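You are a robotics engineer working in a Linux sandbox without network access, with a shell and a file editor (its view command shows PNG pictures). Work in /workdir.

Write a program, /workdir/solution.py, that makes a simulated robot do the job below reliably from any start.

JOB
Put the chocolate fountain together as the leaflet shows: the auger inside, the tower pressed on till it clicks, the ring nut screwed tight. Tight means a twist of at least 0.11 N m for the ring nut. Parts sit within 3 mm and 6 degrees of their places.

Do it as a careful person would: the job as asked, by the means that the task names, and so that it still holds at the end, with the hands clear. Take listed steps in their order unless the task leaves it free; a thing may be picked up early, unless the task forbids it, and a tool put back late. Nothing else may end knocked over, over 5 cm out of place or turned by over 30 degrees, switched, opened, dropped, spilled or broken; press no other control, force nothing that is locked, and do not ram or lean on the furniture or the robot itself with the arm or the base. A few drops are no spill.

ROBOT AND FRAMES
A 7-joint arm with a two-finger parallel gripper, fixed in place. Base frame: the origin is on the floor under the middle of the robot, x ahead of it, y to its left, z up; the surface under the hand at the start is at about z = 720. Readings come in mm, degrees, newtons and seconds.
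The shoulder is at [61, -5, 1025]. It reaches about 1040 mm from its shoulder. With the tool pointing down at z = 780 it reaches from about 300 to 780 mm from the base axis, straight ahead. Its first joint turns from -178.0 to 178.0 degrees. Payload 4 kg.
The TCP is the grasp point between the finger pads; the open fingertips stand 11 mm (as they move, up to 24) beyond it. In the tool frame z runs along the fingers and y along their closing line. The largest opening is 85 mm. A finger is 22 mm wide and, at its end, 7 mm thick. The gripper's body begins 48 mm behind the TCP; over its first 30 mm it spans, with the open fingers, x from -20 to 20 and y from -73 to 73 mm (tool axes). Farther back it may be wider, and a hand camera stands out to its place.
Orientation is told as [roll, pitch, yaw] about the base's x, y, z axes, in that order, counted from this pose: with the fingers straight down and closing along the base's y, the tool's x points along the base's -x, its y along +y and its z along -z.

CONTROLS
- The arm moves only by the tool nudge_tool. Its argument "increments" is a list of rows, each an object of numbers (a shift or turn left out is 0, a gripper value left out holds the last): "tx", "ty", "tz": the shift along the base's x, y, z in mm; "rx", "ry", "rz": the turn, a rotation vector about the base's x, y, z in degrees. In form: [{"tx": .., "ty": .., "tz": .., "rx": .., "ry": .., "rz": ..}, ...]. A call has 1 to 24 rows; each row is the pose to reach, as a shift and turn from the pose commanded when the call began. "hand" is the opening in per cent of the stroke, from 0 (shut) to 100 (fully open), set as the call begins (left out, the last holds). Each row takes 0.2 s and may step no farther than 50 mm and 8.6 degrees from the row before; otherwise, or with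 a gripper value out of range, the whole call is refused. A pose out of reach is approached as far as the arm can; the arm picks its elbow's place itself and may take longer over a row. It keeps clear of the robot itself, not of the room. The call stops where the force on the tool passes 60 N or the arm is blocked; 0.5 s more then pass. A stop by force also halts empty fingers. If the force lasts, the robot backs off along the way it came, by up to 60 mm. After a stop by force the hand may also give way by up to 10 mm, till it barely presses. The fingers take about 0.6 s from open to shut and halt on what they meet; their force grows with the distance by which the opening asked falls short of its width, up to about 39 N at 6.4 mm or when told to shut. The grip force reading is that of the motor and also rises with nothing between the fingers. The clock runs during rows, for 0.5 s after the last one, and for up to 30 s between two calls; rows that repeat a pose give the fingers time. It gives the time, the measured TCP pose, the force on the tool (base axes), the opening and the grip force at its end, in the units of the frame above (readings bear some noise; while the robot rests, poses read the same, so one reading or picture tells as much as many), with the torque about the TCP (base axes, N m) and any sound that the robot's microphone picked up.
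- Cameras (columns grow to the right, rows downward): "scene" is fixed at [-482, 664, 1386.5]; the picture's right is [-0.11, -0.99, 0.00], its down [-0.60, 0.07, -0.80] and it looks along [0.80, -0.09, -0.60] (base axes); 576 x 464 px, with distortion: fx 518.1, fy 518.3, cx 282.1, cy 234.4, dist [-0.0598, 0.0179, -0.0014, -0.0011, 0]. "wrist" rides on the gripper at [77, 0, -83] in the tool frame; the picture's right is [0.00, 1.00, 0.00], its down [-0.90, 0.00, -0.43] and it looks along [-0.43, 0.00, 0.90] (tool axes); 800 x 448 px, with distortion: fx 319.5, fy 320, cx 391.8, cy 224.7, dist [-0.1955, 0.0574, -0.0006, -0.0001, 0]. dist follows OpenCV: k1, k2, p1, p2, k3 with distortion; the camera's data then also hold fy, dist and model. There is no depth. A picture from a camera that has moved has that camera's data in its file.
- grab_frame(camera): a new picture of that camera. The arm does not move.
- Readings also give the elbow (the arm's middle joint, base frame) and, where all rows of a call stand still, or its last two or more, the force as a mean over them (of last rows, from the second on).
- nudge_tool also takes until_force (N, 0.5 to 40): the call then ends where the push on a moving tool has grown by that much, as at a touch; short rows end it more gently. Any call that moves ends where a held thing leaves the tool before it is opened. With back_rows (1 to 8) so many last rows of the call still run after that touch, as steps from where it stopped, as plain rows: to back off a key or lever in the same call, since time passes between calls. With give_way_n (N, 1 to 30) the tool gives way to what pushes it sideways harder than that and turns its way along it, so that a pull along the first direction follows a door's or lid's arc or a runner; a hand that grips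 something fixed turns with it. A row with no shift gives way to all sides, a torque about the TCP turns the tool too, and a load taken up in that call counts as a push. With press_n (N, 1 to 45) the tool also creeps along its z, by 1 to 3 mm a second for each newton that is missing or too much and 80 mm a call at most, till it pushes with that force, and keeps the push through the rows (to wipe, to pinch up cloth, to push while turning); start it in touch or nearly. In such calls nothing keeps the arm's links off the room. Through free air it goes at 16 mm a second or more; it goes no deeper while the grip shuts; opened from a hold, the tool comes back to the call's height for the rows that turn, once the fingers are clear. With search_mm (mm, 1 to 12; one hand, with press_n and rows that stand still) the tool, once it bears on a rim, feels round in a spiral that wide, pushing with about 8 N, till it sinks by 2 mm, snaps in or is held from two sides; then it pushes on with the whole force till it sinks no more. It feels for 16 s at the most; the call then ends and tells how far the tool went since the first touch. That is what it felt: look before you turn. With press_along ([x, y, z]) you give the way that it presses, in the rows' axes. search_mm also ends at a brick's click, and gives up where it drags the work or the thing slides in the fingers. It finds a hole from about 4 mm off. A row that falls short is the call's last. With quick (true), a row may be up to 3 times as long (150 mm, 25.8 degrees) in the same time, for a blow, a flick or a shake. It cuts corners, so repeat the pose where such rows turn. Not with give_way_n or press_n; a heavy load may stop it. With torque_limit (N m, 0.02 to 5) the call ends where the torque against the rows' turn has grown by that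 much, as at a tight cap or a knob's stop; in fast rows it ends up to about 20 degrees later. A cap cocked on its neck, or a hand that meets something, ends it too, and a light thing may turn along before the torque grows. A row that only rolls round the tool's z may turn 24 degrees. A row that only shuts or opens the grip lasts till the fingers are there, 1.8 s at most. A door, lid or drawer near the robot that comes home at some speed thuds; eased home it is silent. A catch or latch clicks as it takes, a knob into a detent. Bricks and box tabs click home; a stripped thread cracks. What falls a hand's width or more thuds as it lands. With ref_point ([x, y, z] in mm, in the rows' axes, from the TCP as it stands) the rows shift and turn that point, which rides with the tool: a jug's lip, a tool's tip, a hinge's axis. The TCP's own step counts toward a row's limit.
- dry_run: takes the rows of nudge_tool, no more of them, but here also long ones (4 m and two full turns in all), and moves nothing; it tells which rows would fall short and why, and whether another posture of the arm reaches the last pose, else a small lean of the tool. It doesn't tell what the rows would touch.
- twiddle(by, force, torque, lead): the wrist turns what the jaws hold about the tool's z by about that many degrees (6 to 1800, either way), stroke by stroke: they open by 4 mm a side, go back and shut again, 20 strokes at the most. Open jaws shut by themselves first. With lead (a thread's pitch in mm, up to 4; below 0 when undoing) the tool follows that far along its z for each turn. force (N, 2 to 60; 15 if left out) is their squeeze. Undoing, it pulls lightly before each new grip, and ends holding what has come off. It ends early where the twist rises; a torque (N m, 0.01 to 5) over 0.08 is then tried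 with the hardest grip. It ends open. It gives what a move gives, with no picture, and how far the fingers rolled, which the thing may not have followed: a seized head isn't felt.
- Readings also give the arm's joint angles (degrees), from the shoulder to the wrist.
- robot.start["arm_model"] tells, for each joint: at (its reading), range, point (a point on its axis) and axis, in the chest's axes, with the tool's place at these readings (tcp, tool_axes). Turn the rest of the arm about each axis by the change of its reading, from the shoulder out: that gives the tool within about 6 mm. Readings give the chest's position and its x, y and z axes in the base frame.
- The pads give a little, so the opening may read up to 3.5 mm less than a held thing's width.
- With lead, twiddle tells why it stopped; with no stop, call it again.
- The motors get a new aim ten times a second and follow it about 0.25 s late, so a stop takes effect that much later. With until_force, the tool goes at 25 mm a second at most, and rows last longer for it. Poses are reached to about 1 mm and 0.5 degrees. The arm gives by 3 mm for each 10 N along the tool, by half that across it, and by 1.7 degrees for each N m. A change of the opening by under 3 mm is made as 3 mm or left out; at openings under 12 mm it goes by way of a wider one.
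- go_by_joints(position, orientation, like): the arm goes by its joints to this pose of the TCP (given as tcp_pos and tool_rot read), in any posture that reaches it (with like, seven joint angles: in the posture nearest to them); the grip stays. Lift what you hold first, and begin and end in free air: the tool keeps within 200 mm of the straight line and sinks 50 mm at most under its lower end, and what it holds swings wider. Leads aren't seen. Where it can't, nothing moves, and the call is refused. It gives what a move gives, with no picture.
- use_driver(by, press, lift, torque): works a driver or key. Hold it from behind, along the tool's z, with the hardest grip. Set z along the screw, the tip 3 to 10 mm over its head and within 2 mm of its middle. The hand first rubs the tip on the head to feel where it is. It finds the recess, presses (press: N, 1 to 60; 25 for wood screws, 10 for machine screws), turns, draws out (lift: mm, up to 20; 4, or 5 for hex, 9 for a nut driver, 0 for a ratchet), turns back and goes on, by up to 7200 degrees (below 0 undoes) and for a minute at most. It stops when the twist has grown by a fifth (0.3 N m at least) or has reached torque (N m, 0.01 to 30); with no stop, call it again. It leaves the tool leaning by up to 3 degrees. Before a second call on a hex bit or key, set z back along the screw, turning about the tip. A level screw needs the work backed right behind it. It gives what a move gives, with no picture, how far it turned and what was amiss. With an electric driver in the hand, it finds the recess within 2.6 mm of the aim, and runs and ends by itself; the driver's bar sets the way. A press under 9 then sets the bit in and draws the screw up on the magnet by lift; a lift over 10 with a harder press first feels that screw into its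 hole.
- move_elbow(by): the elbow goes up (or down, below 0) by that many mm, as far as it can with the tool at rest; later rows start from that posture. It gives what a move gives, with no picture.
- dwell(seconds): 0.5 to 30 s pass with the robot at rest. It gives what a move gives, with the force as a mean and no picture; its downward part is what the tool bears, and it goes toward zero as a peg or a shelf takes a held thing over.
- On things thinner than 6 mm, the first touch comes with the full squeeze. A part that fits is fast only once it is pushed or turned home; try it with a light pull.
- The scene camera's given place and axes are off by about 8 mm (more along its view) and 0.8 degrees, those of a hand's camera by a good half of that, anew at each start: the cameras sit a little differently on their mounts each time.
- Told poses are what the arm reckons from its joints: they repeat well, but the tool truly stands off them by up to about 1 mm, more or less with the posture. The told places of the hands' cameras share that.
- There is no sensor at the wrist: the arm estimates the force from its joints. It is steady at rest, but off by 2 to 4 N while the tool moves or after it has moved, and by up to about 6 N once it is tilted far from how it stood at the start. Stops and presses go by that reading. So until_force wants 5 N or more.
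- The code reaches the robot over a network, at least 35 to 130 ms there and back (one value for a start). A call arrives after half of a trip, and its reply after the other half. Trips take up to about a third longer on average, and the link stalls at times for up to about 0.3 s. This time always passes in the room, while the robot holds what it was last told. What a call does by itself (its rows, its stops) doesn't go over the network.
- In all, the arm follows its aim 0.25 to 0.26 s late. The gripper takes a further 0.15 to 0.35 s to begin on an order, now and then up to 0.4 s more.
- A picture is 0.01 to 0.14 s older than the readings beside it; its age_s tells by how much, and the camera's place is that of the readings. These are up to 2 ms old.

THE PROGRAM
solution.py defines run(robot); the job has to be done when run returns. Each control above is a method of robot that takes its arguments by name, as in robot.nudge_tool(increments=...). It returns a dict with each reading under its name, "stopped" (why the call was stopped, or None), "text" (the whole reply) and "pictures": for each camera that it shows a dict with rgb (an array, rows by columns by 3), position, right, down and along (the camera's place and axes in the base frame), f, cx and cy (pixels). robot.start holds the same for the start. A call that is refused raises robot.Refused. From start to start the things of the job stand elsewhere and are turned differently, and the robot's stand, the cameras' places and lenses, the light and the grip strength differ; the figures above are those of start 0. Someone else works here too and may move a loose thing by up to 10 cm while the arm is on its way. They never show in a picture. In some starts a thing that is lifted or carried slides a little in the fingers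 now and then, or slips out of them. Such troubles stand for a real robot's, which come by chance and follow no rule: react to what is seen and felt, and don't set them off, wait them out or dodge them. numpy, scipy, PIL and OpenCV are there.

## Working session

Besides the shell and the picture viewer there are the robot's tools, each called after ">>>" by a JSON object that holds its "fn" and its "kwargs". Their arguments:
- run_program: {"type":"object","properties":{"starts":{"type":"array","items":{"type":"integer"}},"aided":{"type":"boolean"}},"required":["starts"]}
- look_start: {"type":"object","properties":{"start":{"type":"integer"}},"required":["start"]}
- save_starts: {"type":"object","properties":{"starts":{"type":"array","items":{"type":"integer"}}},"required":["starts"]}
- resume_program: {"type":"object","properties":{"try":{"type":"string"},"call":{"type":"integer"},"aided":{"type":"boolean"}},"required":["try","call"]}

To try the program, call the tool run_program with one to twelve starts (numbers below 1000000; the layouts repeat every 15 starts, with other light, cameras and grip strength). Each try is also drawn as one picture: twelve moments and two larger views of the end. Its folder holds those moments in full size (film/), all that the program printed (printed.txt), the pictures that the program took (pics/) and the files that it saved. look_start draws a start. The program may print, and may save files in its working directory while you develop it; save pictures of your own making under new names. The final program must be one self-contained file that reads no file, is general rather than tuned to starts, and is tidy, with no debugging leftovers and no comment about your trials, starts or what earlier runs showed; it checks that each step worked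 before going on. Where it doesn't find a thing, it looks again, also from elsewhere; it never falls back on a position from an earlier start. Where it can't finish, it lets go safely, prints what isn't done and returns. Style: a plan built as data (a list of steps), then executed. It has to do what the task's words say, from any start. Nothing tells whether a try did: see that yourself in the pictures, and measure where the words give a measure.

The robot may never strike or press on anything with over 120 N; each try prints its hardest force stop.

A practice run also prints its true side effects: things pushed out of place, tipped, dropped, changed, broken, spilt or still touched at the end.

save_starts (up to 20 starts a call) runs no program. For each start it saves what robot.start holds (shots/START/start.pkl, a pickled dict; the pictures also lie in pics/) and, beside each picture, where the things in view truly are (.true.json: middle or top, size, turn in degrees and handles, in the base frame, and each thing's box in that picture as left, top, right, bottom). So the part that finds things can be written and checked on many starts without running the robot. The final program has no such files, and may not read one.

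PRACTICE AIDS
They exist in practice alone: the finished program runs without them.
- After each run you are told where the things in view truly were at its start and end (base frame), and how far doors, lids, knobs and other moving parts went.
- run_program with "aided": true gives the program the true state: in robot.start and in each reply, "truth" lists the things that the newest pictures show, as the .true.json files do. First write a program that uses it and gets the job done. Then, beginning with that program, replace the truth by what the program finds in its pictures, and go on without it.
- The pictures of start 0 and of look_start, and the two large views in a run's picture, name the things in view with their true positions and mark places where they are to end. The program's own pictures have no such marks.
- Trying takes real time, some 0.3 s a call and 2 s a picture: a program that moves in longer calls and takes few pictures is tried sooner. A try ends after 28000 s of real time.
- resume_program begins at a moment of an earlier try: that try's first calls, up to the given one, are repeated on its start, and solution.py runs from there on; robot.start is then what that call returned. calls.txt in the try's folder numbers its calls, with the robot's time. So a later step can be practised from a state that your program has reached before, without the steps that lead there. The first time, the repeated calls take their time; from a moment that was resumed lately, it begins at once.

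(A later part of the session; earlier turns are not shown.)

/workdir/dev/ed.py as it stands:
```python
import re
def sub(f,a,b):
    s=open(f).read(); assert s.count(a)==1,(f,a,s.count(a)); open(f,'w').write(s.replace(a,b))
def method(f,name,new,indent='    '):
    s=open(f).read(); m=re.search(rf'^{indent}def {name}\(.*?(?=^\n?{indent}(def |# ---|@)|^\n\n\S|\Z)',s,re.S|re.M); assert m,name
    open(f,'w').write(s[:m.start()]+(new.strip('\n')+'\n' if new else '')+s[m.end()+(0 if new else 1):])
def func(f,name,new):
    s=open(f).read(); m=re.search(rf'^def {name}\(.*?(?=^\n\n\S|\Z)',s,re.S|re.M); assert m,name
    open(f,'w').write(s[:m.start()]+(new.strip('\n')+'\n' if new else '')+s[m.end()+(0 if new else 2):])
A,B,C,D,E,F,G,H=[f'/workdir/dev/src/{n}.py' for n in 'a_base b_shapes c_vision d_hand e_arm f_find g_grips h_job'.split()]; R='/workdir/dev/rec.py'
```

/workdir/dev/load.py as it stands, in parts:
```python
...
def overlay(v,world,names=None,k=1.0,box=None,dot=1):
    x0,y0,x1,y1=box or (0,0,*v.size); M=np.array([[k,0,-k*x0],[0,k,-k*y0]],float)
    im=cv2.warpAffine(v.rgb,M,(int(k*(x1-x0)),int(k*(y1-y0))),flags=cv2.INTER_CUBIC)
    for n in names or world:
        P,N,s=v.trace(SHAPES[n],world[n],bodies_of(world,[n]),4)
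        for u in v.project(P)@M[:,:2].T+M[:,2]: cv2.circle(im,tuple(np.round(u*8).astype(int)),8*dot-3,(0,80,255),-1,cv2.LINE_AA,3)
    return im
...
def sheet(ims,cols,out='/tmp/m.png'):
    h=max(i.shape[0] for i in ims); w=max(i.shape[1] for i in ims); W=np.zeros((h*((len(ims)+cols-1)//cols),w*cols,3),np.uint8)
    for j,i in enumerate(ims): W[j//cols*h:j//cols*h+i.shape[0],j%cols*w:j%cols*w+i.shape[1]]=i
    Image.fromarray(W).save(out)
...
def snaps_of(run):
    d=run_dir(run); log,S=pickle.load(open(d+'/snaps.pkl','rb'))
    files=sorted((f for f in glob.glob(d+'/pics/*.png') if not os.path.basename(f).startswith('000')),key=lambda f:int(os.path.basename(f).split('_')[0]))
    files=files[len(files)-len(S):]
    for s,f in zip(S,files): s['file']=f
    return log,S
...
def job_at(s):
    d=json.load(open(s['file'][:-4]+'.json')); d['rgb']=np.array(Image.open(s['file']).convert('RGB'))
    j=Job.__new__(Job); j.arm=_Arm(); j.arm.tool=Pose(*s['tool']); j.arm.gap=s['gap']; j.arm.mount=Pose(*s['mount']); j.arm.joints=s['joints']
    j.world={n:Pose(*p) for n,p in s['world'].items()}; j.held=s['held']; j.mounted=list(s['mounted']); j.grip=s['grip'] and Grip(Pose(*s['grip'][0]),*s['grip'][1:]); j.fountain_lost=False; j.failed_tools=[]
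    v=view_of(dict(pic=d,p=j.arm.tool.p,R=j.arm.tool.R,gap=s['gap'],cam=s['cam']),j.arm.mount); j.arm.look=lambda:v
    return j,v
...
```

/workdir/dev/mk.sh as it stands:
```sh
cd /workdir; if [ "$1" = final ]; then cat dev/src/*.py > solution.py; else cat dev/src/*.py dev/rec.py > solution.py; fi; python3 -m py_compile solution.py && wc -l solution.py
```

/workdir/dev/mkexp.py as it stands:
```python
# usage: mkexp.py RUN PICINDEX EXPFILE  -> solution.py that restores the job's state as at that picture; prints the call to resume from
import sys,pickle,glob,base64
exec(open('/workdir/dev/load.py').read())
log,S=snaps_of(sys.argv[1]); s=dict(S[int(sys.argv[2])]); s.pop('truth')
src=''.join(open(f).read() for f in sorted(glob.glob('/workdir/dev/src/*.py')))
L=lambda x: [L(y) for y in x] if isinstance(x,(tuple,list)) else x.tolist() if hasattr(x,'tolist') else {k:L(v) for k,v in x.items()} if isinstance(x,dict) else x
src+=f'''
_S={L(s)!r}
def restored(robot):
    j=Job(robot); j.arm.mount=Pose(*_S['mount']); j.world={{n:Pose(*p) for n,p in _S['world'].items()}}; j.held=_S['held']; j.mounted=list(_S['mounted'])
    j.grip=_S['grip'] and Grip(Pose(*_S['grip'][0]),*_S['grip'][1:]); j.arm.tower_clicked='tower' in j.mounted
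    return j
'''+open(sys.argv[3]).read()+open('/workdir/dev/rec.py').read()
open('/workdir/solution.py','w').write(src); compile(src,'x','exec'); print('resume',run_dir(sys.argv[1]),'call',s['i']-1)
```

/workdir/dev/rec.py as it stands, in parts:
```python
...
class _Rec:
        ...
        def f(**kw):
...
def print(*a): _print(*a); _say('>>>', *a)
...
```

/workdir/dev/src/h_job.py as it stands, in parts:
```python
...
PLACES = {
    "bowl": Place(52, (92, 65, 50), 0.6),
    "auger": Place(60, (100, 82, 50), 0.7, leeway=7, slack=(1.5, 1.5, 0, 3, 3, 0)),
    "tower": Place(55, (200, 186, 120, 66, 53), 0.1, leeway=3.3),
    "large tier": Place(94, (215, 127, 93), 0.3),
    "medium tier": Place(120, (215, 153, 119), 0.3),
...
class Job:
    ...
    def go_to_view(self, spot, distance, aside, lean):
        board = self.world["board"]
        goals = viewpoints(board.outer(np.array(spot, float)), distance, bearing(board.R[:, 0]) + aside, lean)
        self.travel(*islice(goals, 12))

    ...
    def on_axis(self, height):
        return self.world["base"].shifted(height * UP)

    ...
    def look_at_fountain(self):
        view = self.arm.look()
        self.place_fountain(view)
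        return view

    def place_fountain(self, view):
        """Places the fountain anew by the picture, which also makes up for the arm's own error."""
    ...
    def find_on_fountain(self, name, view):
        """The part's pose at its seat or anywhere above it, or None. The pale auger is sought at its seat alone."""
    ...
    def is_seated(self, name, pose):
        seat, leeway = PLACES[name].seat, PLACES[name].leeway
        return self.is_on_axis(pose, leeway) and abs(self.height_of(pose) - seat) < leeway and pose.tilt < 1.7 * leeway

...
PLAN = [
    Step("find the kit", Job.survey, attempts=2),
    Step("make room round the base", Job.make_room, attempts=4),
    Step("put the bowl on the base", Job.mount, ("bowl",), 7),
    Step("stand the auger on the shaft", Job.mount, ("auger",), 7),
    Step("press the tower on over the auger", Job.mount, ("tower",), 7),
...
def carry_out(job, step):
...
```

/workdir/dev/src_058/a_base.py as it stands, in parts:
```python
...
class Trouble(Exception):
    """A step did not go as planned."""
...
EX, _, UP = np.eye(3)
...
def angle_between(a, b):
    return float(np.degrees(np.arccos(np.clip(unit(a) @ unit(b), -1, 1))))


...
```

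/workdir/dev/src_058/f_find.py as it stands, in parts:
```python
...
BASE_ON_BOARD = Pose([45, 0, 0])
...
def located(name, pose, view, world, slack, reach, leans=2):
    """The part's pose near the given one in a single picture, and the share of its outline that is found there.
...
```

```bash
cd /workdir && cat dev/load.py; grep -n "^def support" -A32 dev/src/c_vision.py; grep -n "^def located" -A22 dev/src/*.py | cut -d- -f3-; grep -n "FOUND.*=" dev/src/*.py | head; for n in "bowl" "tower" "large tier" "medium tier" "small tier" "crown" "ring nut"; do echo "$n: $(cat runs/05[3-8]_*/log.txt runs/061_*/log.txt runs/072_*/log.txt 2>/dev/null | grep "SEAT $n" | sed -E "s/.*SEAT $n (None|\('[^']*', '([0-9.]*)').*/\2/; s/^$/None/" | sort | tr '\n' ' ' | cut -c1-120)"; done
```

```text
import glob,pickle,sys,time
for _f in sorted(glob.glob('/workdir/dev/src/*.py')): exec(compile(open(_f).read(),_f,'exec'))
from PIL import Image
np.set_printoptions(suppress=True,precision=2,linewidth=200)
def log_of(run): return pickle.load(open(glob.glob(f'/workdir/runs/{run}*')[0]+'/log.pkl','rb'))
def view_of(l,mount=Pose()):
    tool=Pose(l['p'],l['R']); cov=[(b,tool) for b in fingers(round(l.get('gap',85)),2.0)+[PALM]] if l.get('cam','wrist')=='wrist' else []
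    v=View(l['pic'],mount if l.get('cam','wrist')=='wrist' else Pose(),cov); v.rgb=l['pic']['rgb']; v.tool=tool; return v
def overlay(v,world,names=None,k=1.0,box=None,dot=1):
    x0,y0,x1,y1=box or (0,0,*v.size); M=np.array([[k,0,-k*x0],[0,k,-k*y0]],float)
    im=cv2.warpAffine(v.rgb,M,(int(k*(x1-x0)),int(k*(y1-y0))),flags=cv2.INTER_CUBIC)
    for n in names or world:
        P,N,s=v.trace(SHAPES[n],world[n],bodies_of(world,[n]),4)
        for u in v.project(P)@M[:,:2].T+M[:,2]: cv2.circle(im,tuple(np.round(u*8).astype(int)),8*dot-3,(0,80,255),-1,cv2.LINE_AA,3)
    return im
def zoom(v,world,n,size=420,names=None):
    P,N,s=v.trace(SHAPES[n],world[n],[],4)
    if len(P)==0: return np.zeros((size,size,3),np.uint8)
    uv=v.project(P); c=(uv.min(0)+uv.max(0))/2; h=(uv.max(0)-uv.min(0)).max()/2+10
    im=overlay(v,world,names or [n],size/2/h,(c[0]-h,c[1]-h,c[0]+h,c[1]+h)); return cv2.resize(im,(size,size))
def sheet(ims,cols,out='/tmp/m.png'):
    h=max(i.shape[0] for i in ims); w=max(i.shape[1] for i in ims); W=np.zeros((h*((len(ims)+cols-1)//cols),w*cols,3),np.uint8)
    for j,i in enumerate(ims): W[j//cols*h:j//cols*h+i.shape[0],j%cols*w:j%cols*w+i.shape[1]]=i
    Image.fromarray(W).save(out)
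TRUE={'fountain base':'base','fountain bowl':'bowl','fountain tower':'tower','chocolate fountain kit board':'board','chocolate fountain leaflet':'leaflet'}
DEBUG=False
def rec_of(run): return pickle.load(open(sorted(glob.glob(f'/workdir/runs/*{run}'))[-1]+'/rec.pkl','rb'))
def shots_of(rec):
    out=[]; truth={}
    for i,(n,kw,r) in enumerate(rec):
        if isinstance(r,str): continue
        if 'tcp_pos' in r: last=r
        for t in r.get('truth') or []: truth[TRUE.get(t['name'],t['name'])]=t
        if n=='grab_frame':
            R=Rotation.from_euler('xyz',last['tool_rot'],degrees=True).as_matrix()@TOOL_DOWN
            out.append(dict(i=i,cam=kw['camera'],pic=r['pictures'][kw['camera']],p=np.array(last['tcp_pos']),R=R,gap=last['finger_gap'],truth=dict(truth)))
    return out
import json,os
def run_dir(run): return sorted(glob.glob(f'/workdir/runs/*{run}*' if run[0]!='s' else f'/workdir/runs/*{run}'))[-1]
def snaps_of(run):
    d=run_dir(run); log,S=pickle.load(open(d+'/snaps.pkl','rb'))
    files=sorted((f for f in glob.glob(d+'/pics/*.png') if not os.path.basename(f).startswith('000')),key=lambda f:int(os.path.basename(f).split('_')[0]))
    files=files[len(files)-len(S):]
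    for s,f in zip(S,files): s['file']=f
    return log,S
class _Arm: pass
def job_at(s):
    d=json.load(open(s['file'][:-4]+'.json')); d['rgb']=np.array(Image.open(s['file']).convert('RGB'))
    j=Job.__new__(Job); j.arm=_Arm(); j.arm.tool=Pose(*s['tool']); j.arm.gap=s['gap']; j.arm.mount=Pose(*s['mount']); j.arm.joints=s['joints']
    j.world={n:Pose(*p) for n,p in s['world'].items()}; j.held=s['held']; j.mounted=list(s['mounted']); j.grip=s['grip'] and Grip(Pose(*s['grip'][0]),*s['grip'][1:]); j.fountain_lost=False; j.failed_tools=[]
    v=view_of(dict(pic=d,p=j.arm.tool.p,R=j.arm.tool.R,gap=s['gap'],cam=s['cam']),j.arm.mount); j.arm.look=lambda:v
    return j,v
def full_world(j,v):
    w=dict(j.world)
    if j.held: w[j.held]=j.arm.tool.shifted(v.drift)@j.grip.tool.inverse()
    return w
147:def support(name, pose, views, world):
148-    """The share of the body's visible outline that lies on edges, and how much of the outline is in view."""
149-    total = weight = 0.0
150-    for view in views:
151-        points, normals, share = view.trace(SHAPES[name], pose, bodies_of(world, [name]), 3)
152-        if share > 0.1:
153-            offsets, clarity = view.snap(view.project(points), normals, 1.0)
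154-            expected = SHAPES[name].plainness(pose.inner(view.camera.p))
155-            total += share * np.mean(clarity * np.exp(-0.5 * (offsets / 0.8) ** 2)) / expected
156-            weight += share
157-    return total / max(weight, 1e-6), weight
158-
159-
160-def fit(world, slacks, views, reach=2.5, axes=np.eye(3), drift=0.0, remount=False):
161-    """Moves the bodies named in slacks onto the pictures' edges, and returns the world with their new poses.
162-
163-    A slack tells how far a body may be off: three shifts along the axes, then three turns about them.
164-    With drift, each camera may be off by about so much too; with remount, so may their common mount.
165-    """
166-    world, names = dict(world), list(slacks)
167-    first_view, first_mount = 6 * len(names), 6 * len(names) + 3 * len(views)
168-    slack = np.r_[np.ravel([slacks[name] for name in names]), [drift] * 3 * len(views),
169-                  remount * np.repeat([5, 0.7], 3)] + 1e-4
170-    moved = np.r_[np.zeros(first_view), np.ravel([view.drift for view in views]) * (drift > 0), np.zeros(6)]
171-    for width in np.geomspace(reach, 0.8, 5):
172-        rows, misses, weights = [np.zeros((0, len(slack)))], [[]], [[]]
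173-        for (i, name), (k, view) in product(enumerate(names), enumerate(views)):
174-            pose, camera = world[name], view.camera
175-            points, normals, share = view.trace(SHAPES[name], pose, bodies_of(world, [name]), 3)
176-            if share < 0.05:
177-                continue
178-            pixels = view.project(points)
179-            offsets, clarity = view.snap(pixels, normals, width)
dev/src/f_find.py:163:def located(name, pose, view, world, slack, reach, leans=2):
    """The part's pose near the given one in a single picture, and the share of its outline that is found there.

    Where the given pose doesn't fit well, the part is sought within reach of it. A slack that allows no turn
    about z is meant along the part's own axes.
    """
    def fitted(start):
        found = fit({**world, name: start}, {name: slack}, [view], reach=3.5, axes=axes)[name]
        return found, support(name, found, [view], world)[0]

    axes = np.eye(3) if slack[5] else pose.R
    best, best_share = fitted(pose)
    if best_share < CLEAR:
        sight = pose.outer(SHAPES[name].middle) - view.camera.p
        step = 3 * np.linalg.norm(sight) / view.focal[0]
        depths = steps_within(reach, step * np.linalg.norm(sight) / SHAPES[name].reach) if slack[2] else [0]
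        shifts = grid(steps_within(reach, step), steps_within(reach, step), depths)
        shifts = shifts @ (swing(UP, sight) if slack[2] else axes).T
        poses, soft = leanings(name, pose, leans), view.softened(1.5)
        scores = np.array([scan(name, start, shifts, [soft], world) for start in poses])
        for which in np.argsort(-scores.max(1))[:3]:
            found, share = fitted(poses[which].shifted(shifts[scores[which].argmax()]))
            if share > best_share + 0.04:
dev/src/f_find.py:8:GLIMPSED, FOUND, CLEAR = 0.35, 0.45, 0.65
bowl: 0.64 0.66 0.68 0.68 0.69 0.69 0.70 0.70 0.73 0.74 0.76 0.76 0.76 0.77 0.78 0.78 0.79 0.79 0.80 0.80 0.80 0.81 0.81 0.82 
tower: 0.52 0.57 0.57 0.58 0.58 0.60 0.61 0.61 0.63 0.64 0.65 0.66 0.66 0.66 0.66 0.67 0.67 0.68 0.68 0.68 0.68 0.68 0.68 0.68 
large tier: 0.61 0.64 0.69 0.69 0.70 0.71 0.73 0.74 0.74 0.75 0.76 0.76 0.76 0.76 0.76 0.76 0.76 0.78 0.78 0.79 0.79 0.79 0.80 0.81 
medium tier: 0.42 0.43 0.46 0.52 0.53 0.53 0.54 0.55 0.56 0.56 0.56 0.57 0.57 0.58 0.59 0.61 0.61 0.62 0.62 0.63 0.63 0.63 0.64 0.64 
small tier: 0.41 0.42 0.43 0.44 0.44 0.44 0.50 0.50 0.50 0.52 0.52 0.52 0.54 0.55 0.55 0.55 0.56 0.57 0.58 0.59 0.59 0.60 0.60 0.61 
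crown: 0.62 0.64 0.64 0.66 0.69 0.70 0.70 0.71 0.72 0.73 0.74 0.76 0.76 0.76 0.77 0.77 0.78 0.78 0.78 0.78 0.81 0.81 0.81 0.81 
ring nut: 0.55 0.56 0.58 0.58 0.59 0.63 0.63 0.64 0.66 0.69 0.69 0.70 0.71 0.71 0.72 0.72 0.72 0.72 0.72 0.72 0.72 0.73 0.73 0.74 
```

```bash
cd /workdir && ls runs/072_start2011/pics | sed -n '110,116p'; ls runs/072_start2016/pics | sed -n '92,98p'; cat dev/ov.py | head -30
```

```text
349_wrist.png
358_wrist.json
358_wrist.png
368_wrist.json
368_wrist.png
375_wrist.json
375_wrist.png
297_wrist.png
306_wrist.json
306_wrist.png
313_wrist.json
313_wrist.png
324_wrist.json
324_wrist.png
import sys,pickle,glob
sys.path.insert(0,'/workdir/dev')
exec(''.join(open(f'/workdir/dev/src/{n}').read() for n in ('a_base.py','b_shapes.py')))
from ba import proj,camof
from PIL import Image
he=np.load('/tmp/he.npy')
def tile(l,name,pose,k=4,half=None):
    sh=SHAPES[name]; o,A=camof(l['pic'],he); eye=pose.inner(o)
    P,T=sh.edges(eye,4); P=P[~sh.hides(P,eye)]; uv=proj(l['pic'],he,pose.outer(P))
    c=(uv.min(0)+uv.max(0))/2; half=half or (uv.max(0)-uv.min(0)).max()/2+10; k=260/half
    M=np.array([[k,0,260-k*c[0]],[0,k,260-k*c[1]]]); im=cv2.warpAffine(l['pic']['rgb'],M,(520,520),flags=cv2.INTER_CUBIC)
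    for u in uv@M[:,:2].T+M[:,2]: cv2.circle(im,tuple(np.round(u).astype(int)),1,(0,80,255),-1)
    return im
if __name__=='__main__':
    L=pickle.load(open('/workdir/runs/004_start1/log.pkl','rb')); L5=pickle.load(open('/workdir/runs/005_start1/log.pkl','rb'))
    T=[tile(L[8],'base',Pose([624.7,220.7,726])),tile(L5[5],'base',Pose([624.7,220.7,726])),tile(L5[5],'large tier',Pose([468,-51.3,726])),
       tile(L[20],'medium tier',Pose([495.1,340.7,726])),tile(L[16],'crown',Pose([440,479.3,726])),tile(L5[5],'auger',Pose([670,70.6,726]))]
    Image.fromarray(np.vstack([np.hstack(T[:3]),np.hstack(T[3:])])).save('/tmp/m.png')
```

```bash
cd /workdir && cat > dev/t_seat.py <<'EOF'
exec(open('/workdir/dev/load.py').read())
import re
from multiprocessing import Pool
def one(d):
    log,S=snaps_of(os.path.basename(d)); out=[]
    seats=[(int(m[1]),m[2]) for m in re.finditer(r'p(\d+) \d+s\]   SEAT (\w+ tier|tower) ',open(d+'/log.txt').read())]
    nxt={'tower':'large tier','large tier':'medium tier','medium tier':'small tier'}
    for k,name in seats:
        j,v=job_at(S[k])
        try: j.place_fountain(v)
        except Trouble: continue
        t=S[k]['truth'].get(name)
        def at(n):
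            w={a:b for a,b in j.world.items() if a!=n}
            if n!=name: w[name]=j.on_axis(PLACES[name].seat)
            pose,share=located(n,j.on_axis(PLACES[n].seat),v,w,PLACES[n].slack,6,leans=3)
            return share,bool(j.is_seated(n,pose))
        if name!='tower': out.append(('present',name,os.path.basename(d),k,*at(name),t and t['centre'][2]))
        if name in nxt: out.append(('absent',nxt[name],os.path.basename(d),k,*at(nxt[name]),None))
    return out
if __name__=='__main__':
    cv2.setNumThreads(1)
    R=sum(Pool(4).map(one,sorted(glob.glob('/workdir/runs/058_*')+glob.glob('/workdir/runs/061_*')+glob.glob('/workdir/runs/072_*'))),[])
    pickle.dump(R,open('/tmp/seat.pkl','wb'))
    for kind in ('present','absent'):
        for n in ('large tier','medium tier','small tier'):
            r=sorted([x for x in R if x[:2]==(kind,n)],key=lambda x:x[4],reverse=kind=='absent')
            print(kind,n,len(r),[(round(x[4],2),int(x[5]),x[2][9:],x[3]) for x in r[:7]])
EOF
nproc; OMP_NUM_THREADS=1 OPENBLAS_NUM_THREADS=1 python3 dev/t_seat.py
python3 - <<'EOF'
exec(open('/workdir/dev/load.py').read())
ims=[]
for run,k in (('072_start2011',56),('072_start2016',47)):
    log,S=snaps_of(run); j,v=job_at(S[k]); j.place_fountain(v); n='small tier'
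    w=dict(j.world); w[n],sh=located(n,j.on_axis(PLACES[n].seat),v,w,PLACES[n].slack,6,leans=3)
    ims+= [v.rgb,overlay(v,w,[n])]
sheet([cv2.resize(i,(600,336)) for i in ims],2)
EOF
```

```text
2
present large tier 34 [(np.float64(0.61), 1, '81', 33), (np.float64(0.64), 1, '2011', 42), (np.float64(0.69), 1, '85', 38), (np.float64(0.69), 1, '1001', 33), (np.float64(0.7), 1, '2016', 34), (np.float64(0.71), 1, '2020', 38), (np.float64(0.73), 1, '1006', 42)]
present medium tier 34 [(np.float64(0.42), 1, '81', 39), (np.float64(0.43), 1, '2016', 41), (np.float64(0.46), 1, '2011', 48), (np.float64(0.52), 1, '2019', 39), (np.float64(0.53), 1, '86', 43), (np.float64(0.53), 1, '83', 44), (np.float64(0.54), 1, '2010', 39)]
present small tier 36 [(np.float64(0.37), 1, '2011', 56), (np.float64(0.38), 1, '2016', 47), (np.float64(0.41), 1, '81', 46), (np.float64(0.42), 1, '2019', 45), (np.float64(0.43), 1, '86', 49), (np.float64(0.44), 1, '1001', 45), (np.float64(0.44), 1, '2016', 62)]
absent large tier 34 [(np.float64(0.27), 0, '82', 27), (np.float64(0.25), 0, '2017', 28), (np.float64(0.23), 0, '2011', 36), (np.float64(0.23), 0, '78', 35), (np.float64(0.22), 0, '2016', 28), (np.float64(0.21), 0, '2013', 35), (np.float64(0.2), 0, '1009', 27)]
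absent medium tier 34 [(np.float64(0.37), 0, '86', 37), (np.float64(0.24), 0, '1004', 34), (np.float64(0.24), 0, '2012', 39), (np.float64(0.23), 0, '1009', 33), (np.float64(0.23), 0, '79', 34), (np.float64(0.23), 0, '77', 33), (np.float64(0.23), 0, '2010', 33)]
absent small tier 34 [(np.float64(0.33), 0, '2012', 45), (np.float64(0.32), 0, '83', 44), (np.float64(0.31), 0, '1005', 58), (np.float64(0.31), 0, '1003', 39), (np.float64(0.31), 0, '1009', 39), (np.float64(0.3), 0, '2015', 39), (np.float64(0.3), 0, '82', 39)]
```

View /tmp/m.png

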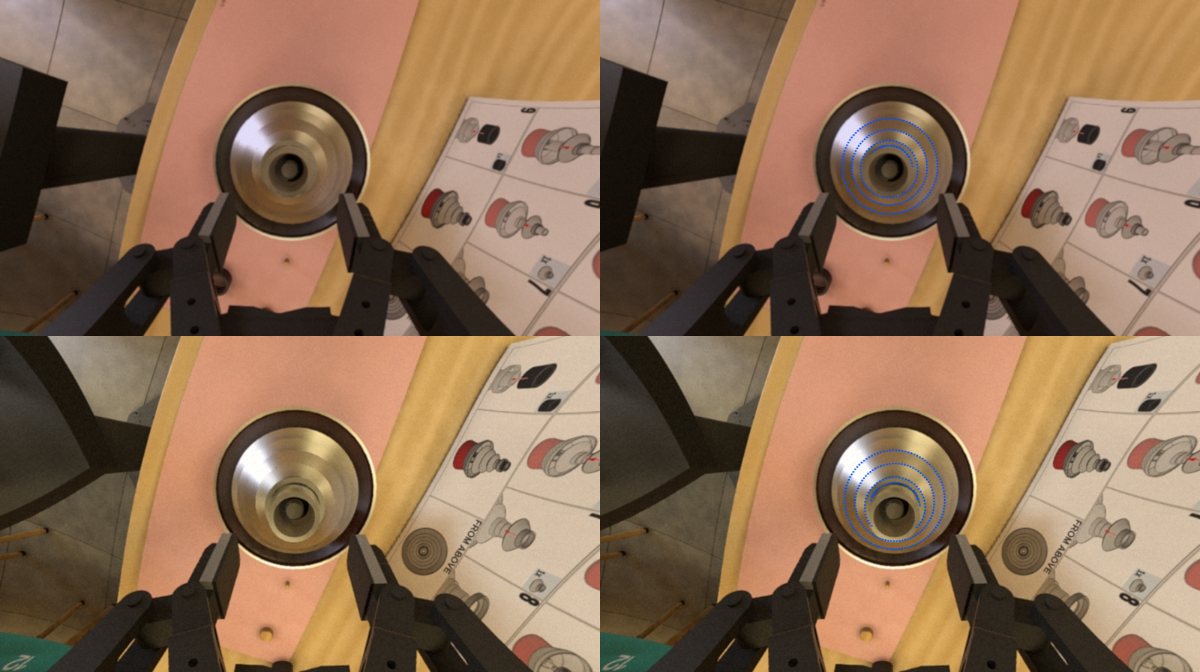

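```bash
cd /workdir && cat > dev/x_side.py <<'EOF'
def run(robot):
    j=restored(robot); n='small tier'
    def share(tag,v):
        w={a:b for a,b in j.world.items() if a!=n}; w['medium tier']=j.on_axis(120)
        pose,s=located(n,j.on_axis(PLACES[n].seat),v,w,PLACES[n].slack,6,leans=3)
        print(tag,'%.2f'%s,j.is_seated(n,pose),'look-down %.0f'%angle_between(v.camera.axis,-UP))
    for dist,aside,lean in ((260,0,30),(240,0,50),(240,0,65),(240,70,50),(240,-70,50),(240,70,65),(240,-70,65)):
        try: j.go_to_view(BASE_ON_BOARD.at(PLACES[n].seat+20),dist,aside,lean); share((dist,aside,lean),j.look_at_fountain())
        except Trouble as t: print(dist,aside,lean,t)
EOF
grep -n "^def viewpoints" -A16 dev/src/*.py | cut -d- -f3-; python3 dev/mkexp.py 072_start2011 56 dev/x_side.py
```

```text
dev/src/d_hand.py:167:def viewpoints(target, distance, heading, lean=12):
    """Tool poses in reach that have the target in the free part of the wrist picture, the wished-for one first."""
    sight = LENS.p + distance * spin(-12.5, 1)[:, 2]
    choices = product((0, 20, -20, 45, -45, 80, -80, 120, -120), (0, 8, -8, 16, 25), (0, 10, 20, 30))
    for aside, forward, outward in sorted(choices, key=lambda c: abs(c[0]) / 3 + abs(c[1]) + c[2]):
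        axes = turn(outward * unit(np.cross(target - SHOULDER, UP))) @ hand_turn(heading + aside, lean + forward)
        tool = Pose(target - axes @ sight, axes)
        if joints_for(tool) is not None:
            yield tool
resume /workdir/runs/072_start2011 call 345
```

>>> {"fn": "resume_program", "kwargs": {"try": "072_start2011", "call": 345}}

```text
start 2011: the program ran to its end; ended at 691 s after 36 calls; force stops 0; side effects: none; picture: runs/073_start2011/film.png
truly, at the start (base frame, mm): crown middle [440.0, 479.0, 731.0], turned 151.0 degrees; fountain bowl middle [625.0, 425.0, 745.0], turned -90.0 degrees; auger middle [670.0, 70.0, 787.0], turned -90.0 degrees; large tier middle [468.0, -52.0, 739.0], turned -83.0 degrees; medium tier middle [495.0, 340.0, 739.0], turned -90.0 degrees; small tier middle [451.0, 143.0, 739.0], turned -25.0 degrees; fountain tower middle [677.0, -75.0, 748.0], turned 3.0 degrees; ring nut middle [738.0, 179.0, 735.0], turned -97.0 degrees; chocolate fountain kit board middle [580.0, 220.0, 730.0], turned -90.0 degrees
truly, at the end (base frame, mm): crown middle [440.0, 479.0, 731.0], turned 151.0 degrees; fountain bowl middle [625.0, 220.0, 797.0], turned -78.0 degrees; large tier middle [625.0, 220.0, 834.0], turned -23.0 degrees; medium tier middle [625.0, 220.0, 860.0], turned -70.0 degrees; small tier middle [625.0, 220.0, 886.0], turned -65.0 degrees; fountain tower middle [625.0, 220.0, 854.0], turned -163.0 degrees; ring nut middle [579.0, 0.0, 737.0], turned 93.0 degrees; fountain base middle [625.0, 220.0, 763.0], turned -90.0 degrees; chocolate fountain kit board middle [580.0, 220.0, 730.0], turned -90.0 degrees; chocolate fountain leaflet middle [924.0, 194.0, 853.0],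 turned -99.0 degrees
(260, 0, 30) 0.45 True look-down 5
(240, 0, 50) 0.51 True look-down 24
(240, 0, 65) 0.44 True look-down 39
(240, 70, 50) 0.49 True look-down 24
(240, -70, 50) 0.44 True look-down 24
(240, 70, 65) 0.54 True look-down 39
(240, -70, 65) 0.45 True look-down 39
```

```bash
cd /workdir && python3 dev/mkexp.py 072_start2016 47 dev/x_side.py
```

```text
resume /workdir/runs/072_start2016 call 290
```

>>> {"fn": "resume_program", "kwargs": {"try": "072_start2016", "call": 290}}

```text
start 2016: the program ran to its end; ended at 601 s after 40 calls; force stops 0; side effects: none; picture: runs/074_start2016/film.png
truly, at the start (base frame, mm): crown middle [17.0, 585.0, 731.0], turned 138.0 degrees; fountain bowl middle [177.0, 636.0, 745.0], turned -45.0 degrees; auger middle [460.0, 417.0, 787.0], turned -45.0 degrees; large tier middle [397.0, 282.0, 739.0], turned -175.0 degrees; medium tier middle [145.0, 484.0, 739.0], turned -45.0 degrees; small tier middle [212.0, 356.0, 739.0], turned -114.0 degrees; fountain tower middle [607.0, 215.0, 742.0], turned -142.0 degrees; ring nut middle [623.0, 331.0, 735.0], turned 146.0 degrees; fountain base middle [322.0, 491.0, 763.0], turned -45.0 degrees; chocolate fountain kit board middle [290.0, 460.0, 730.0], turned -45.0 degrees
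truly, at the end (base frame, mm): fountain bowl middle [322.0, 492.0, 797.0], turned -79.0 degrees; large tier middle [322.0, 492.0, 834.0], turned -169.0 degrees; medium tier middle [322.0, 491.0, 860.0], turned -70.0 degrees; small tier middle [322.0, 492.0, 886.0], turned -149.0 degrees; fountain tower middle [322.0, 492.0, 854.0], turned 164.0 degrees; ring nut middle [623.0, 331.0, 735.0], turned 146.0 degrees; fountain base middle [322.0, 492.0, 763.0], turned -45.0 degrees; chocolate fountain kit board middle [290.0, 460.0, 730.0], turned -45.0 degrees; chocolate fountain leaflet middle [464.0, 767.0, 853.0], turned -53.0 degrees
(260, 0, 30) 0.47 True look-down 4
(240, 0, 50) 0.53 True look-down 24
(240, 0, 65) 0.49 True look-down 39
(240, 70, 50) 0.49 True look-down 24
(240, -70, 50) 0.52 True look-down 24
(240, 70, 65) 0.50 True look-down 39
(240, -70, 65) 0.55 True look-down 39
```

```bash
cd /workdir && python3 dev/mkexp.py 072_start2012 45 dev/x_side.py; grep "SEAT medium" runs/072_start2012/log.txt | cut -c1-60
```

```text
resume /workdir/runs/072_start2012 call 254
[255 p45 442s]   SEAT medium tier ('[-0.1 -0.1 -0.5] 0.2deg'
```

>>> {"fn": "resume_program", "kwargs": {"try": "072_start2012", "call": 254}}

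```text
start 2012: the program ran to its end; ended at 544 s after 34 calls; force stops 0; side effects: none; picture: runs/075_start2012/film.png
truly, at the start (base frame, mm): crown middle [426.0, 480.0, 725.0], turned 155.0 degrees; fountain bowl middle [575.0, 325.0, 745.0], turned -90.0 degrees; auger middle [620.0, -30.0, 787.0], turned -91.0 degrees; large tier middle [429.0, -167.0, 739.0], turned 44.0 degrees; medium tier middle [445.0, 240.0, 739.0], turned -90.0 degrees; small tier middle [426.0, 47.0, 739.0], turned -173.0 degrees; fountain tower middle [590.0, -77.0, 748.0], turned 95.0 degrees; ring nut middle [688.0, -244.0, 731.0], turned -43.0 degrees; fountain base middle [575.0, 120.0, 763.0], turned -90.0 degrees; chocolate fountain kit board middle [530.0, 120.0, 730.0], turned -90.0 degrees
truly, at the end (base frame, mm): crown middle [426.0, 480.0, 725.0], turned 155.0 degrees; fountain bowl middle [576.0, 120.0, 797.0], turned -134.0 degrees; large tier middle [575.0, 121.0, 834.0], turned 104.0 degrees; medium tier middle [575.0, 120.0, 860.0], turned -86.0 degrees; small tier middle [426.0, 47.0, 739.0], turned -173.0 degrees; fountain tower middle [575.0, 120.0, 854.0], turned -169.0 degrees; ring nut middle [688.0, -244.0, 731.0], turned -43.0 degrees; fountain base middle [575.0, 120.0, 763.0], turned -90.0 degrees; chocolate fountain kit board middle [530.0, 120.0, 730.0], turned -90.0 degrees; chocolate fountain leaflet middle [844.0, 44.0, 853.0], turned -91.0 degrees
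(260, 0, 30) 0.37 False look-down 5
(240, 0, 50) 0.33 False look-down 25
(240, 0, 65) 0.31 False look-down 40
(240, 70, 50) 0.32 False look-down 25
(240, -70, 50) 0.31 False look-down 25
(240, 70, 65) 0.25 False look-down 40
(240, -70, 65) 0.21 False look-down 40
```

```bash
cd /workdir && grep -n "see_on_fountain\|find_on_fountain" dev/src/*.py; sed -n '/    def release/,/^    def [a-z_]*(self, name/p' dev/src/h_job.py | head -40
```

```text
dev/src/h_job.py:278:    def find_on_fountain(self, name, view):
dev/src/h_job.py:293:    def see_on_fountain(self, name):
dev/src/h_job.py:294:        pose = self.find_on_fountain(name, self.look_at_fountain())
dev/src/h_job.py:477:                self.see_on_fountain(name)
dev/src/h_job.py:505:            self.see_on_fountain(name)
    def release(self, on_edge=False):
        """Lets go of the part and draws the hand back along its fingers.

        A part on its edge leans on the lower finger. The opening fingers are turned down, so that it slides off.
        """
        self.world[self.held], self.held = self.held_pose(), None
        self.arm.set_gap(self.grip.opening)
        tool = self.arm.tool
        for share in (0.4, 0.8) if on_edge else ():
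            self.arm.draw_back(tool.turned(turn(share * turn_of(swing(tool.axis, -UP))), tool.at(fingertip(0))))
            self.arm.set_gap(self.arm.gap + 25)
        self.arm.draw_back(backed_off(self.arm.tool), pace=8)

    def spare_places(self, name, worlds):
```

```bash
cd /workdir && python3 - <<'EOF'
exec(open('dev/ed.py').read())
method(H,'see_on_fountain','''
    def see_on_fountain(self, name):
        """Finds the part on the fountain. From above, one tier shows poorly on another, so the sides are tried too."""
        pose = self.find_on_fountain(name, self.look_at_fountain())
        for aside in (0, 70, -70) if "tier" in name else ():
            if not pose:
                self.go_to_view(BASE_ON_BOARD.at(PLACES[name].seat + 20), 240, aside, 52)
                pose = self.find_on_fountain(name, self.look_at_fountain())
        self.world.pop(name, None)
        if not pose:
            raise Trouble(f"the {name} is not to be seen")
        self.world[name] = pose
''')
EOF
cat > dev/x_side2.py <<'EOF'
def run(robot):
    j=restored(robot); n='small tier'; f=j.find_on_fountain; calls=[]
    def first_fails(name,view):
        calls.append(name); p=f(name,view)
        return p if len(calls)>1 else None
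    j.find_on_fountain=first_fails
    j.see_on_fountain(n); print(len(calls),'looks, seated',j.is_seated(n,j.world[n]))
    j.world[n]=j.on_axis(146); j.mounted.append(n)
    print([carry_out(j,step) for step in PLAN[-6:]])
EOF
python3 dev/mkexp.py 072_start2016 47 dev/x_side2.py
```

```text
resume /workdir/runs/072_start2016 call 290
```

>>> {"fn": "resume_program", "kwargs": {"try": "072_start2016", "call": 290}}

```text
start 2016: the program ran to its end; ended at 981 s after 315 calls; force stops 0; side effects: none; picture: runs/076_start2016/film.png
truly, at the start (base frame, mm): crown middle [17.0, 585.0, 731.0], turned 138.0 degrees; fountain bowl middle [177.0, 636.0, 745.0], turned -45.0 degrees; auger middle [460.0, 417.0, 787.0], turned -45.0 degrees; large tier middle [397.0, 282.0, 739.0], turned -175.0 degrees; medium tier middle [145.0, 484.0, 739.0], turned -45.0 degrees; small tier middle [212.0, 356.0, 739.0], turned -114.0 degrees; fountain tower middle [607.0, 215.0, 742.0], turned -142.0 degrees; ring nut middle [623.0, 331.0, 735.0], turned 146.0 degrees; fountain base middle [322.0, 491.0, 763.0], turned -45.0 degrees; chocolate fountain kit board middle [290.0, 460.0, 730.0], turned -45.0 degrees
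truly, at the end (base frame, mm): crown middle [322.0, 492.0, 912.0], turned 32.0 degrees; fountain bowl middle [322.0, 492.0, 797.0], turned -79.0 degrees; auger middle [322.0, 492.0, 847.0], turned -32.0 degrees; large tier middle [322.0, 492.0, 833.0], turned 132.0 degrees; medium tier middle [321.0, 492.0, 859.0], turned -130.0 degrees; small tier middle [322.0, 492.0, 885.0], turned 151.0 degrees; fountain tower middle [321.0, 492.0, 854.0], turned 104.0 degrees; ring nut middle [321.0, 492.0, 921.0], turned 112.0 degrees; fountain base middle [322.0, 492.0, 763.0], turned -45.0 degrees; chocolate fountain kit board middle [290.0, 460.0, 730.0], turned -45.0 degrees
2 looks, seated True
put the crown on: the crown has left the fingers
[True, True, True, True, True, True]
```

```bash
cd /workdir && sh dev/mk.sh final && cp solution.py dev/final_077.py && diff dev/final_058.py solution.py; awk 'length>120' solution.py | wc -l; python3 -m pyflakes solution.py 2>&1 | head; grep -nE "open\(|pickle|truth|_say|start [0-9]" solution.py | head
```

```text
1985 solution.py
787a788,792
>     def roll_pressed(self, angle, force):
>         """Turns the hand about its own axis while it pushes along it."""
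>         rows = [dict(zip(("rx", "ry", "rz"), map(float, part * self.tool.axis))) for part in np.linspace(0, angle, 10)]
>         return self.call("nudge_tool", increments=rows[1:], press_n=force)
> 
1214c1219
< NUT_TIGHT_HEIGHT, NUT_WIDTH, NUT_TORQUE, THREAD_PITCH = 184.0, 40.0, 0.2, 2.0
---
> NUT_TIGHT_HEIGHT, NUT_WIDTH, NUT_TORQUE, THREAD_PITCH, HALF_STROKE = 184.0, 40.0, 0.2, 2.0, 135.0
1473a1479
>         """Finds the part on the fountain. From above, one tier shows poorly on another, so the sides are tried too."""
1474a1481,1484
>         for aside in (0, 70, -70) if "tier" in name else ():
>             if not pose:
>                 self.go_to_view(BASE_ON_BOARD.at(PLACES[name].seat + 20), 240, aside, 52)
>                 pose = self.find_on_fountain(name, self.look_at_fountain())
1824a1835,1862
>     def find_nut(self):
>         name = "ring nut"
>         pose, share = located(name, self.world[name], self.arm.look(), self.world, (2, 2, 1.5, 0, 0, 0), 5, leans=0)
>         if share < GLIMPSED:
>             raise Trouble("the ring nut is not at the fingers")
>         return pose
> 
>     def run_nut_down(self):
>         """Spins the ring nut down its thread, till it sinks no more, with the fingers' ends on its top.
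> 
>         That is easier on the tower than a grip from the sides. What is left undone is made up for by the tightening.
>         """
>         name, tool = "ring nut", None
>         for _ in range(9):
>             before = self.height_of(self.world[name])
>             if not (tool and self.arm.tower_clicked):
>                 self.keep_tower_clicked()
>                 tool = self.reach_top(before + SHAPES[name].height + 4, NUT_WIDTH - 10)
>             start = tool @ Pose(R=spin(-HALF_STROKE))
>             self.arm.roll_to(start)
>             self.check(self.arm.settle(start, 0.7))
>             for twist in (0, HALF_STROKE, HALF_STROKE):
>                 self.check(self.arm.roll_pressed(twist, 5))
>             self.arm.draw_back(Pose(tool.p, self.arm.tool.R))
>             self.world[name] = self.find_nut()
>             if before - 0.7 < self.height_of(self.world[name]) < NUT_TIGHT_HEIGHT + 2:
>                 break
> 
1828c1866,1867
<         Two pictures from opposite sides cancel the camera's own error.
---
>         Two pictures from opposite sides cancel the camera's own error. The fingers end up closing across the tool's
>         lean, so that their pads stand upright like the nut's sides.
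1830c1869
<         name, places = "ring nut", []
---
>         places = []
1832,1839c1871,1876
<             turned = tool @ Pose(R=spin(twist))
<             self.arm.roll_to(turned)
<             pose, share = located(name, self.world[name], self.arm.look(), self.world, (2, 2, 1.5, 0, 0, 0), 5, leans=0)
<             if share < GLIMPSED:
<                 raise Trouble("the ring nut is not between the fingers")
<             places.append(pose.p)
<         self.world[name] = nut = Pose(np.mean(places, axis=0))
<         self.check(self.arm.settle(Pose(nut.at(15) - (fingertip(NUT_WIDTH) - 5) * turned.axis, turned.R), 0.3))
---
>             self.arm.roll_to(tool @ Pose(R=spin(twist)))
>             places.append(self.find_nut().p)
>         self.world["ring nut"] = nut = Pose(np.mean(places, axis=0))
>         centred = Pose(nut.at(15) - (fingertip(NUT_WIDTH) - 5) * tool.axis, tool.R)
>         self.arm.draw_back(centred)
>         self.check(self.arm.settle(centred, 0.3))
1922a1960
>     Step("run the ring nut down", Job.run_nut_down),
0
python3.13: No module named pyflakes
```

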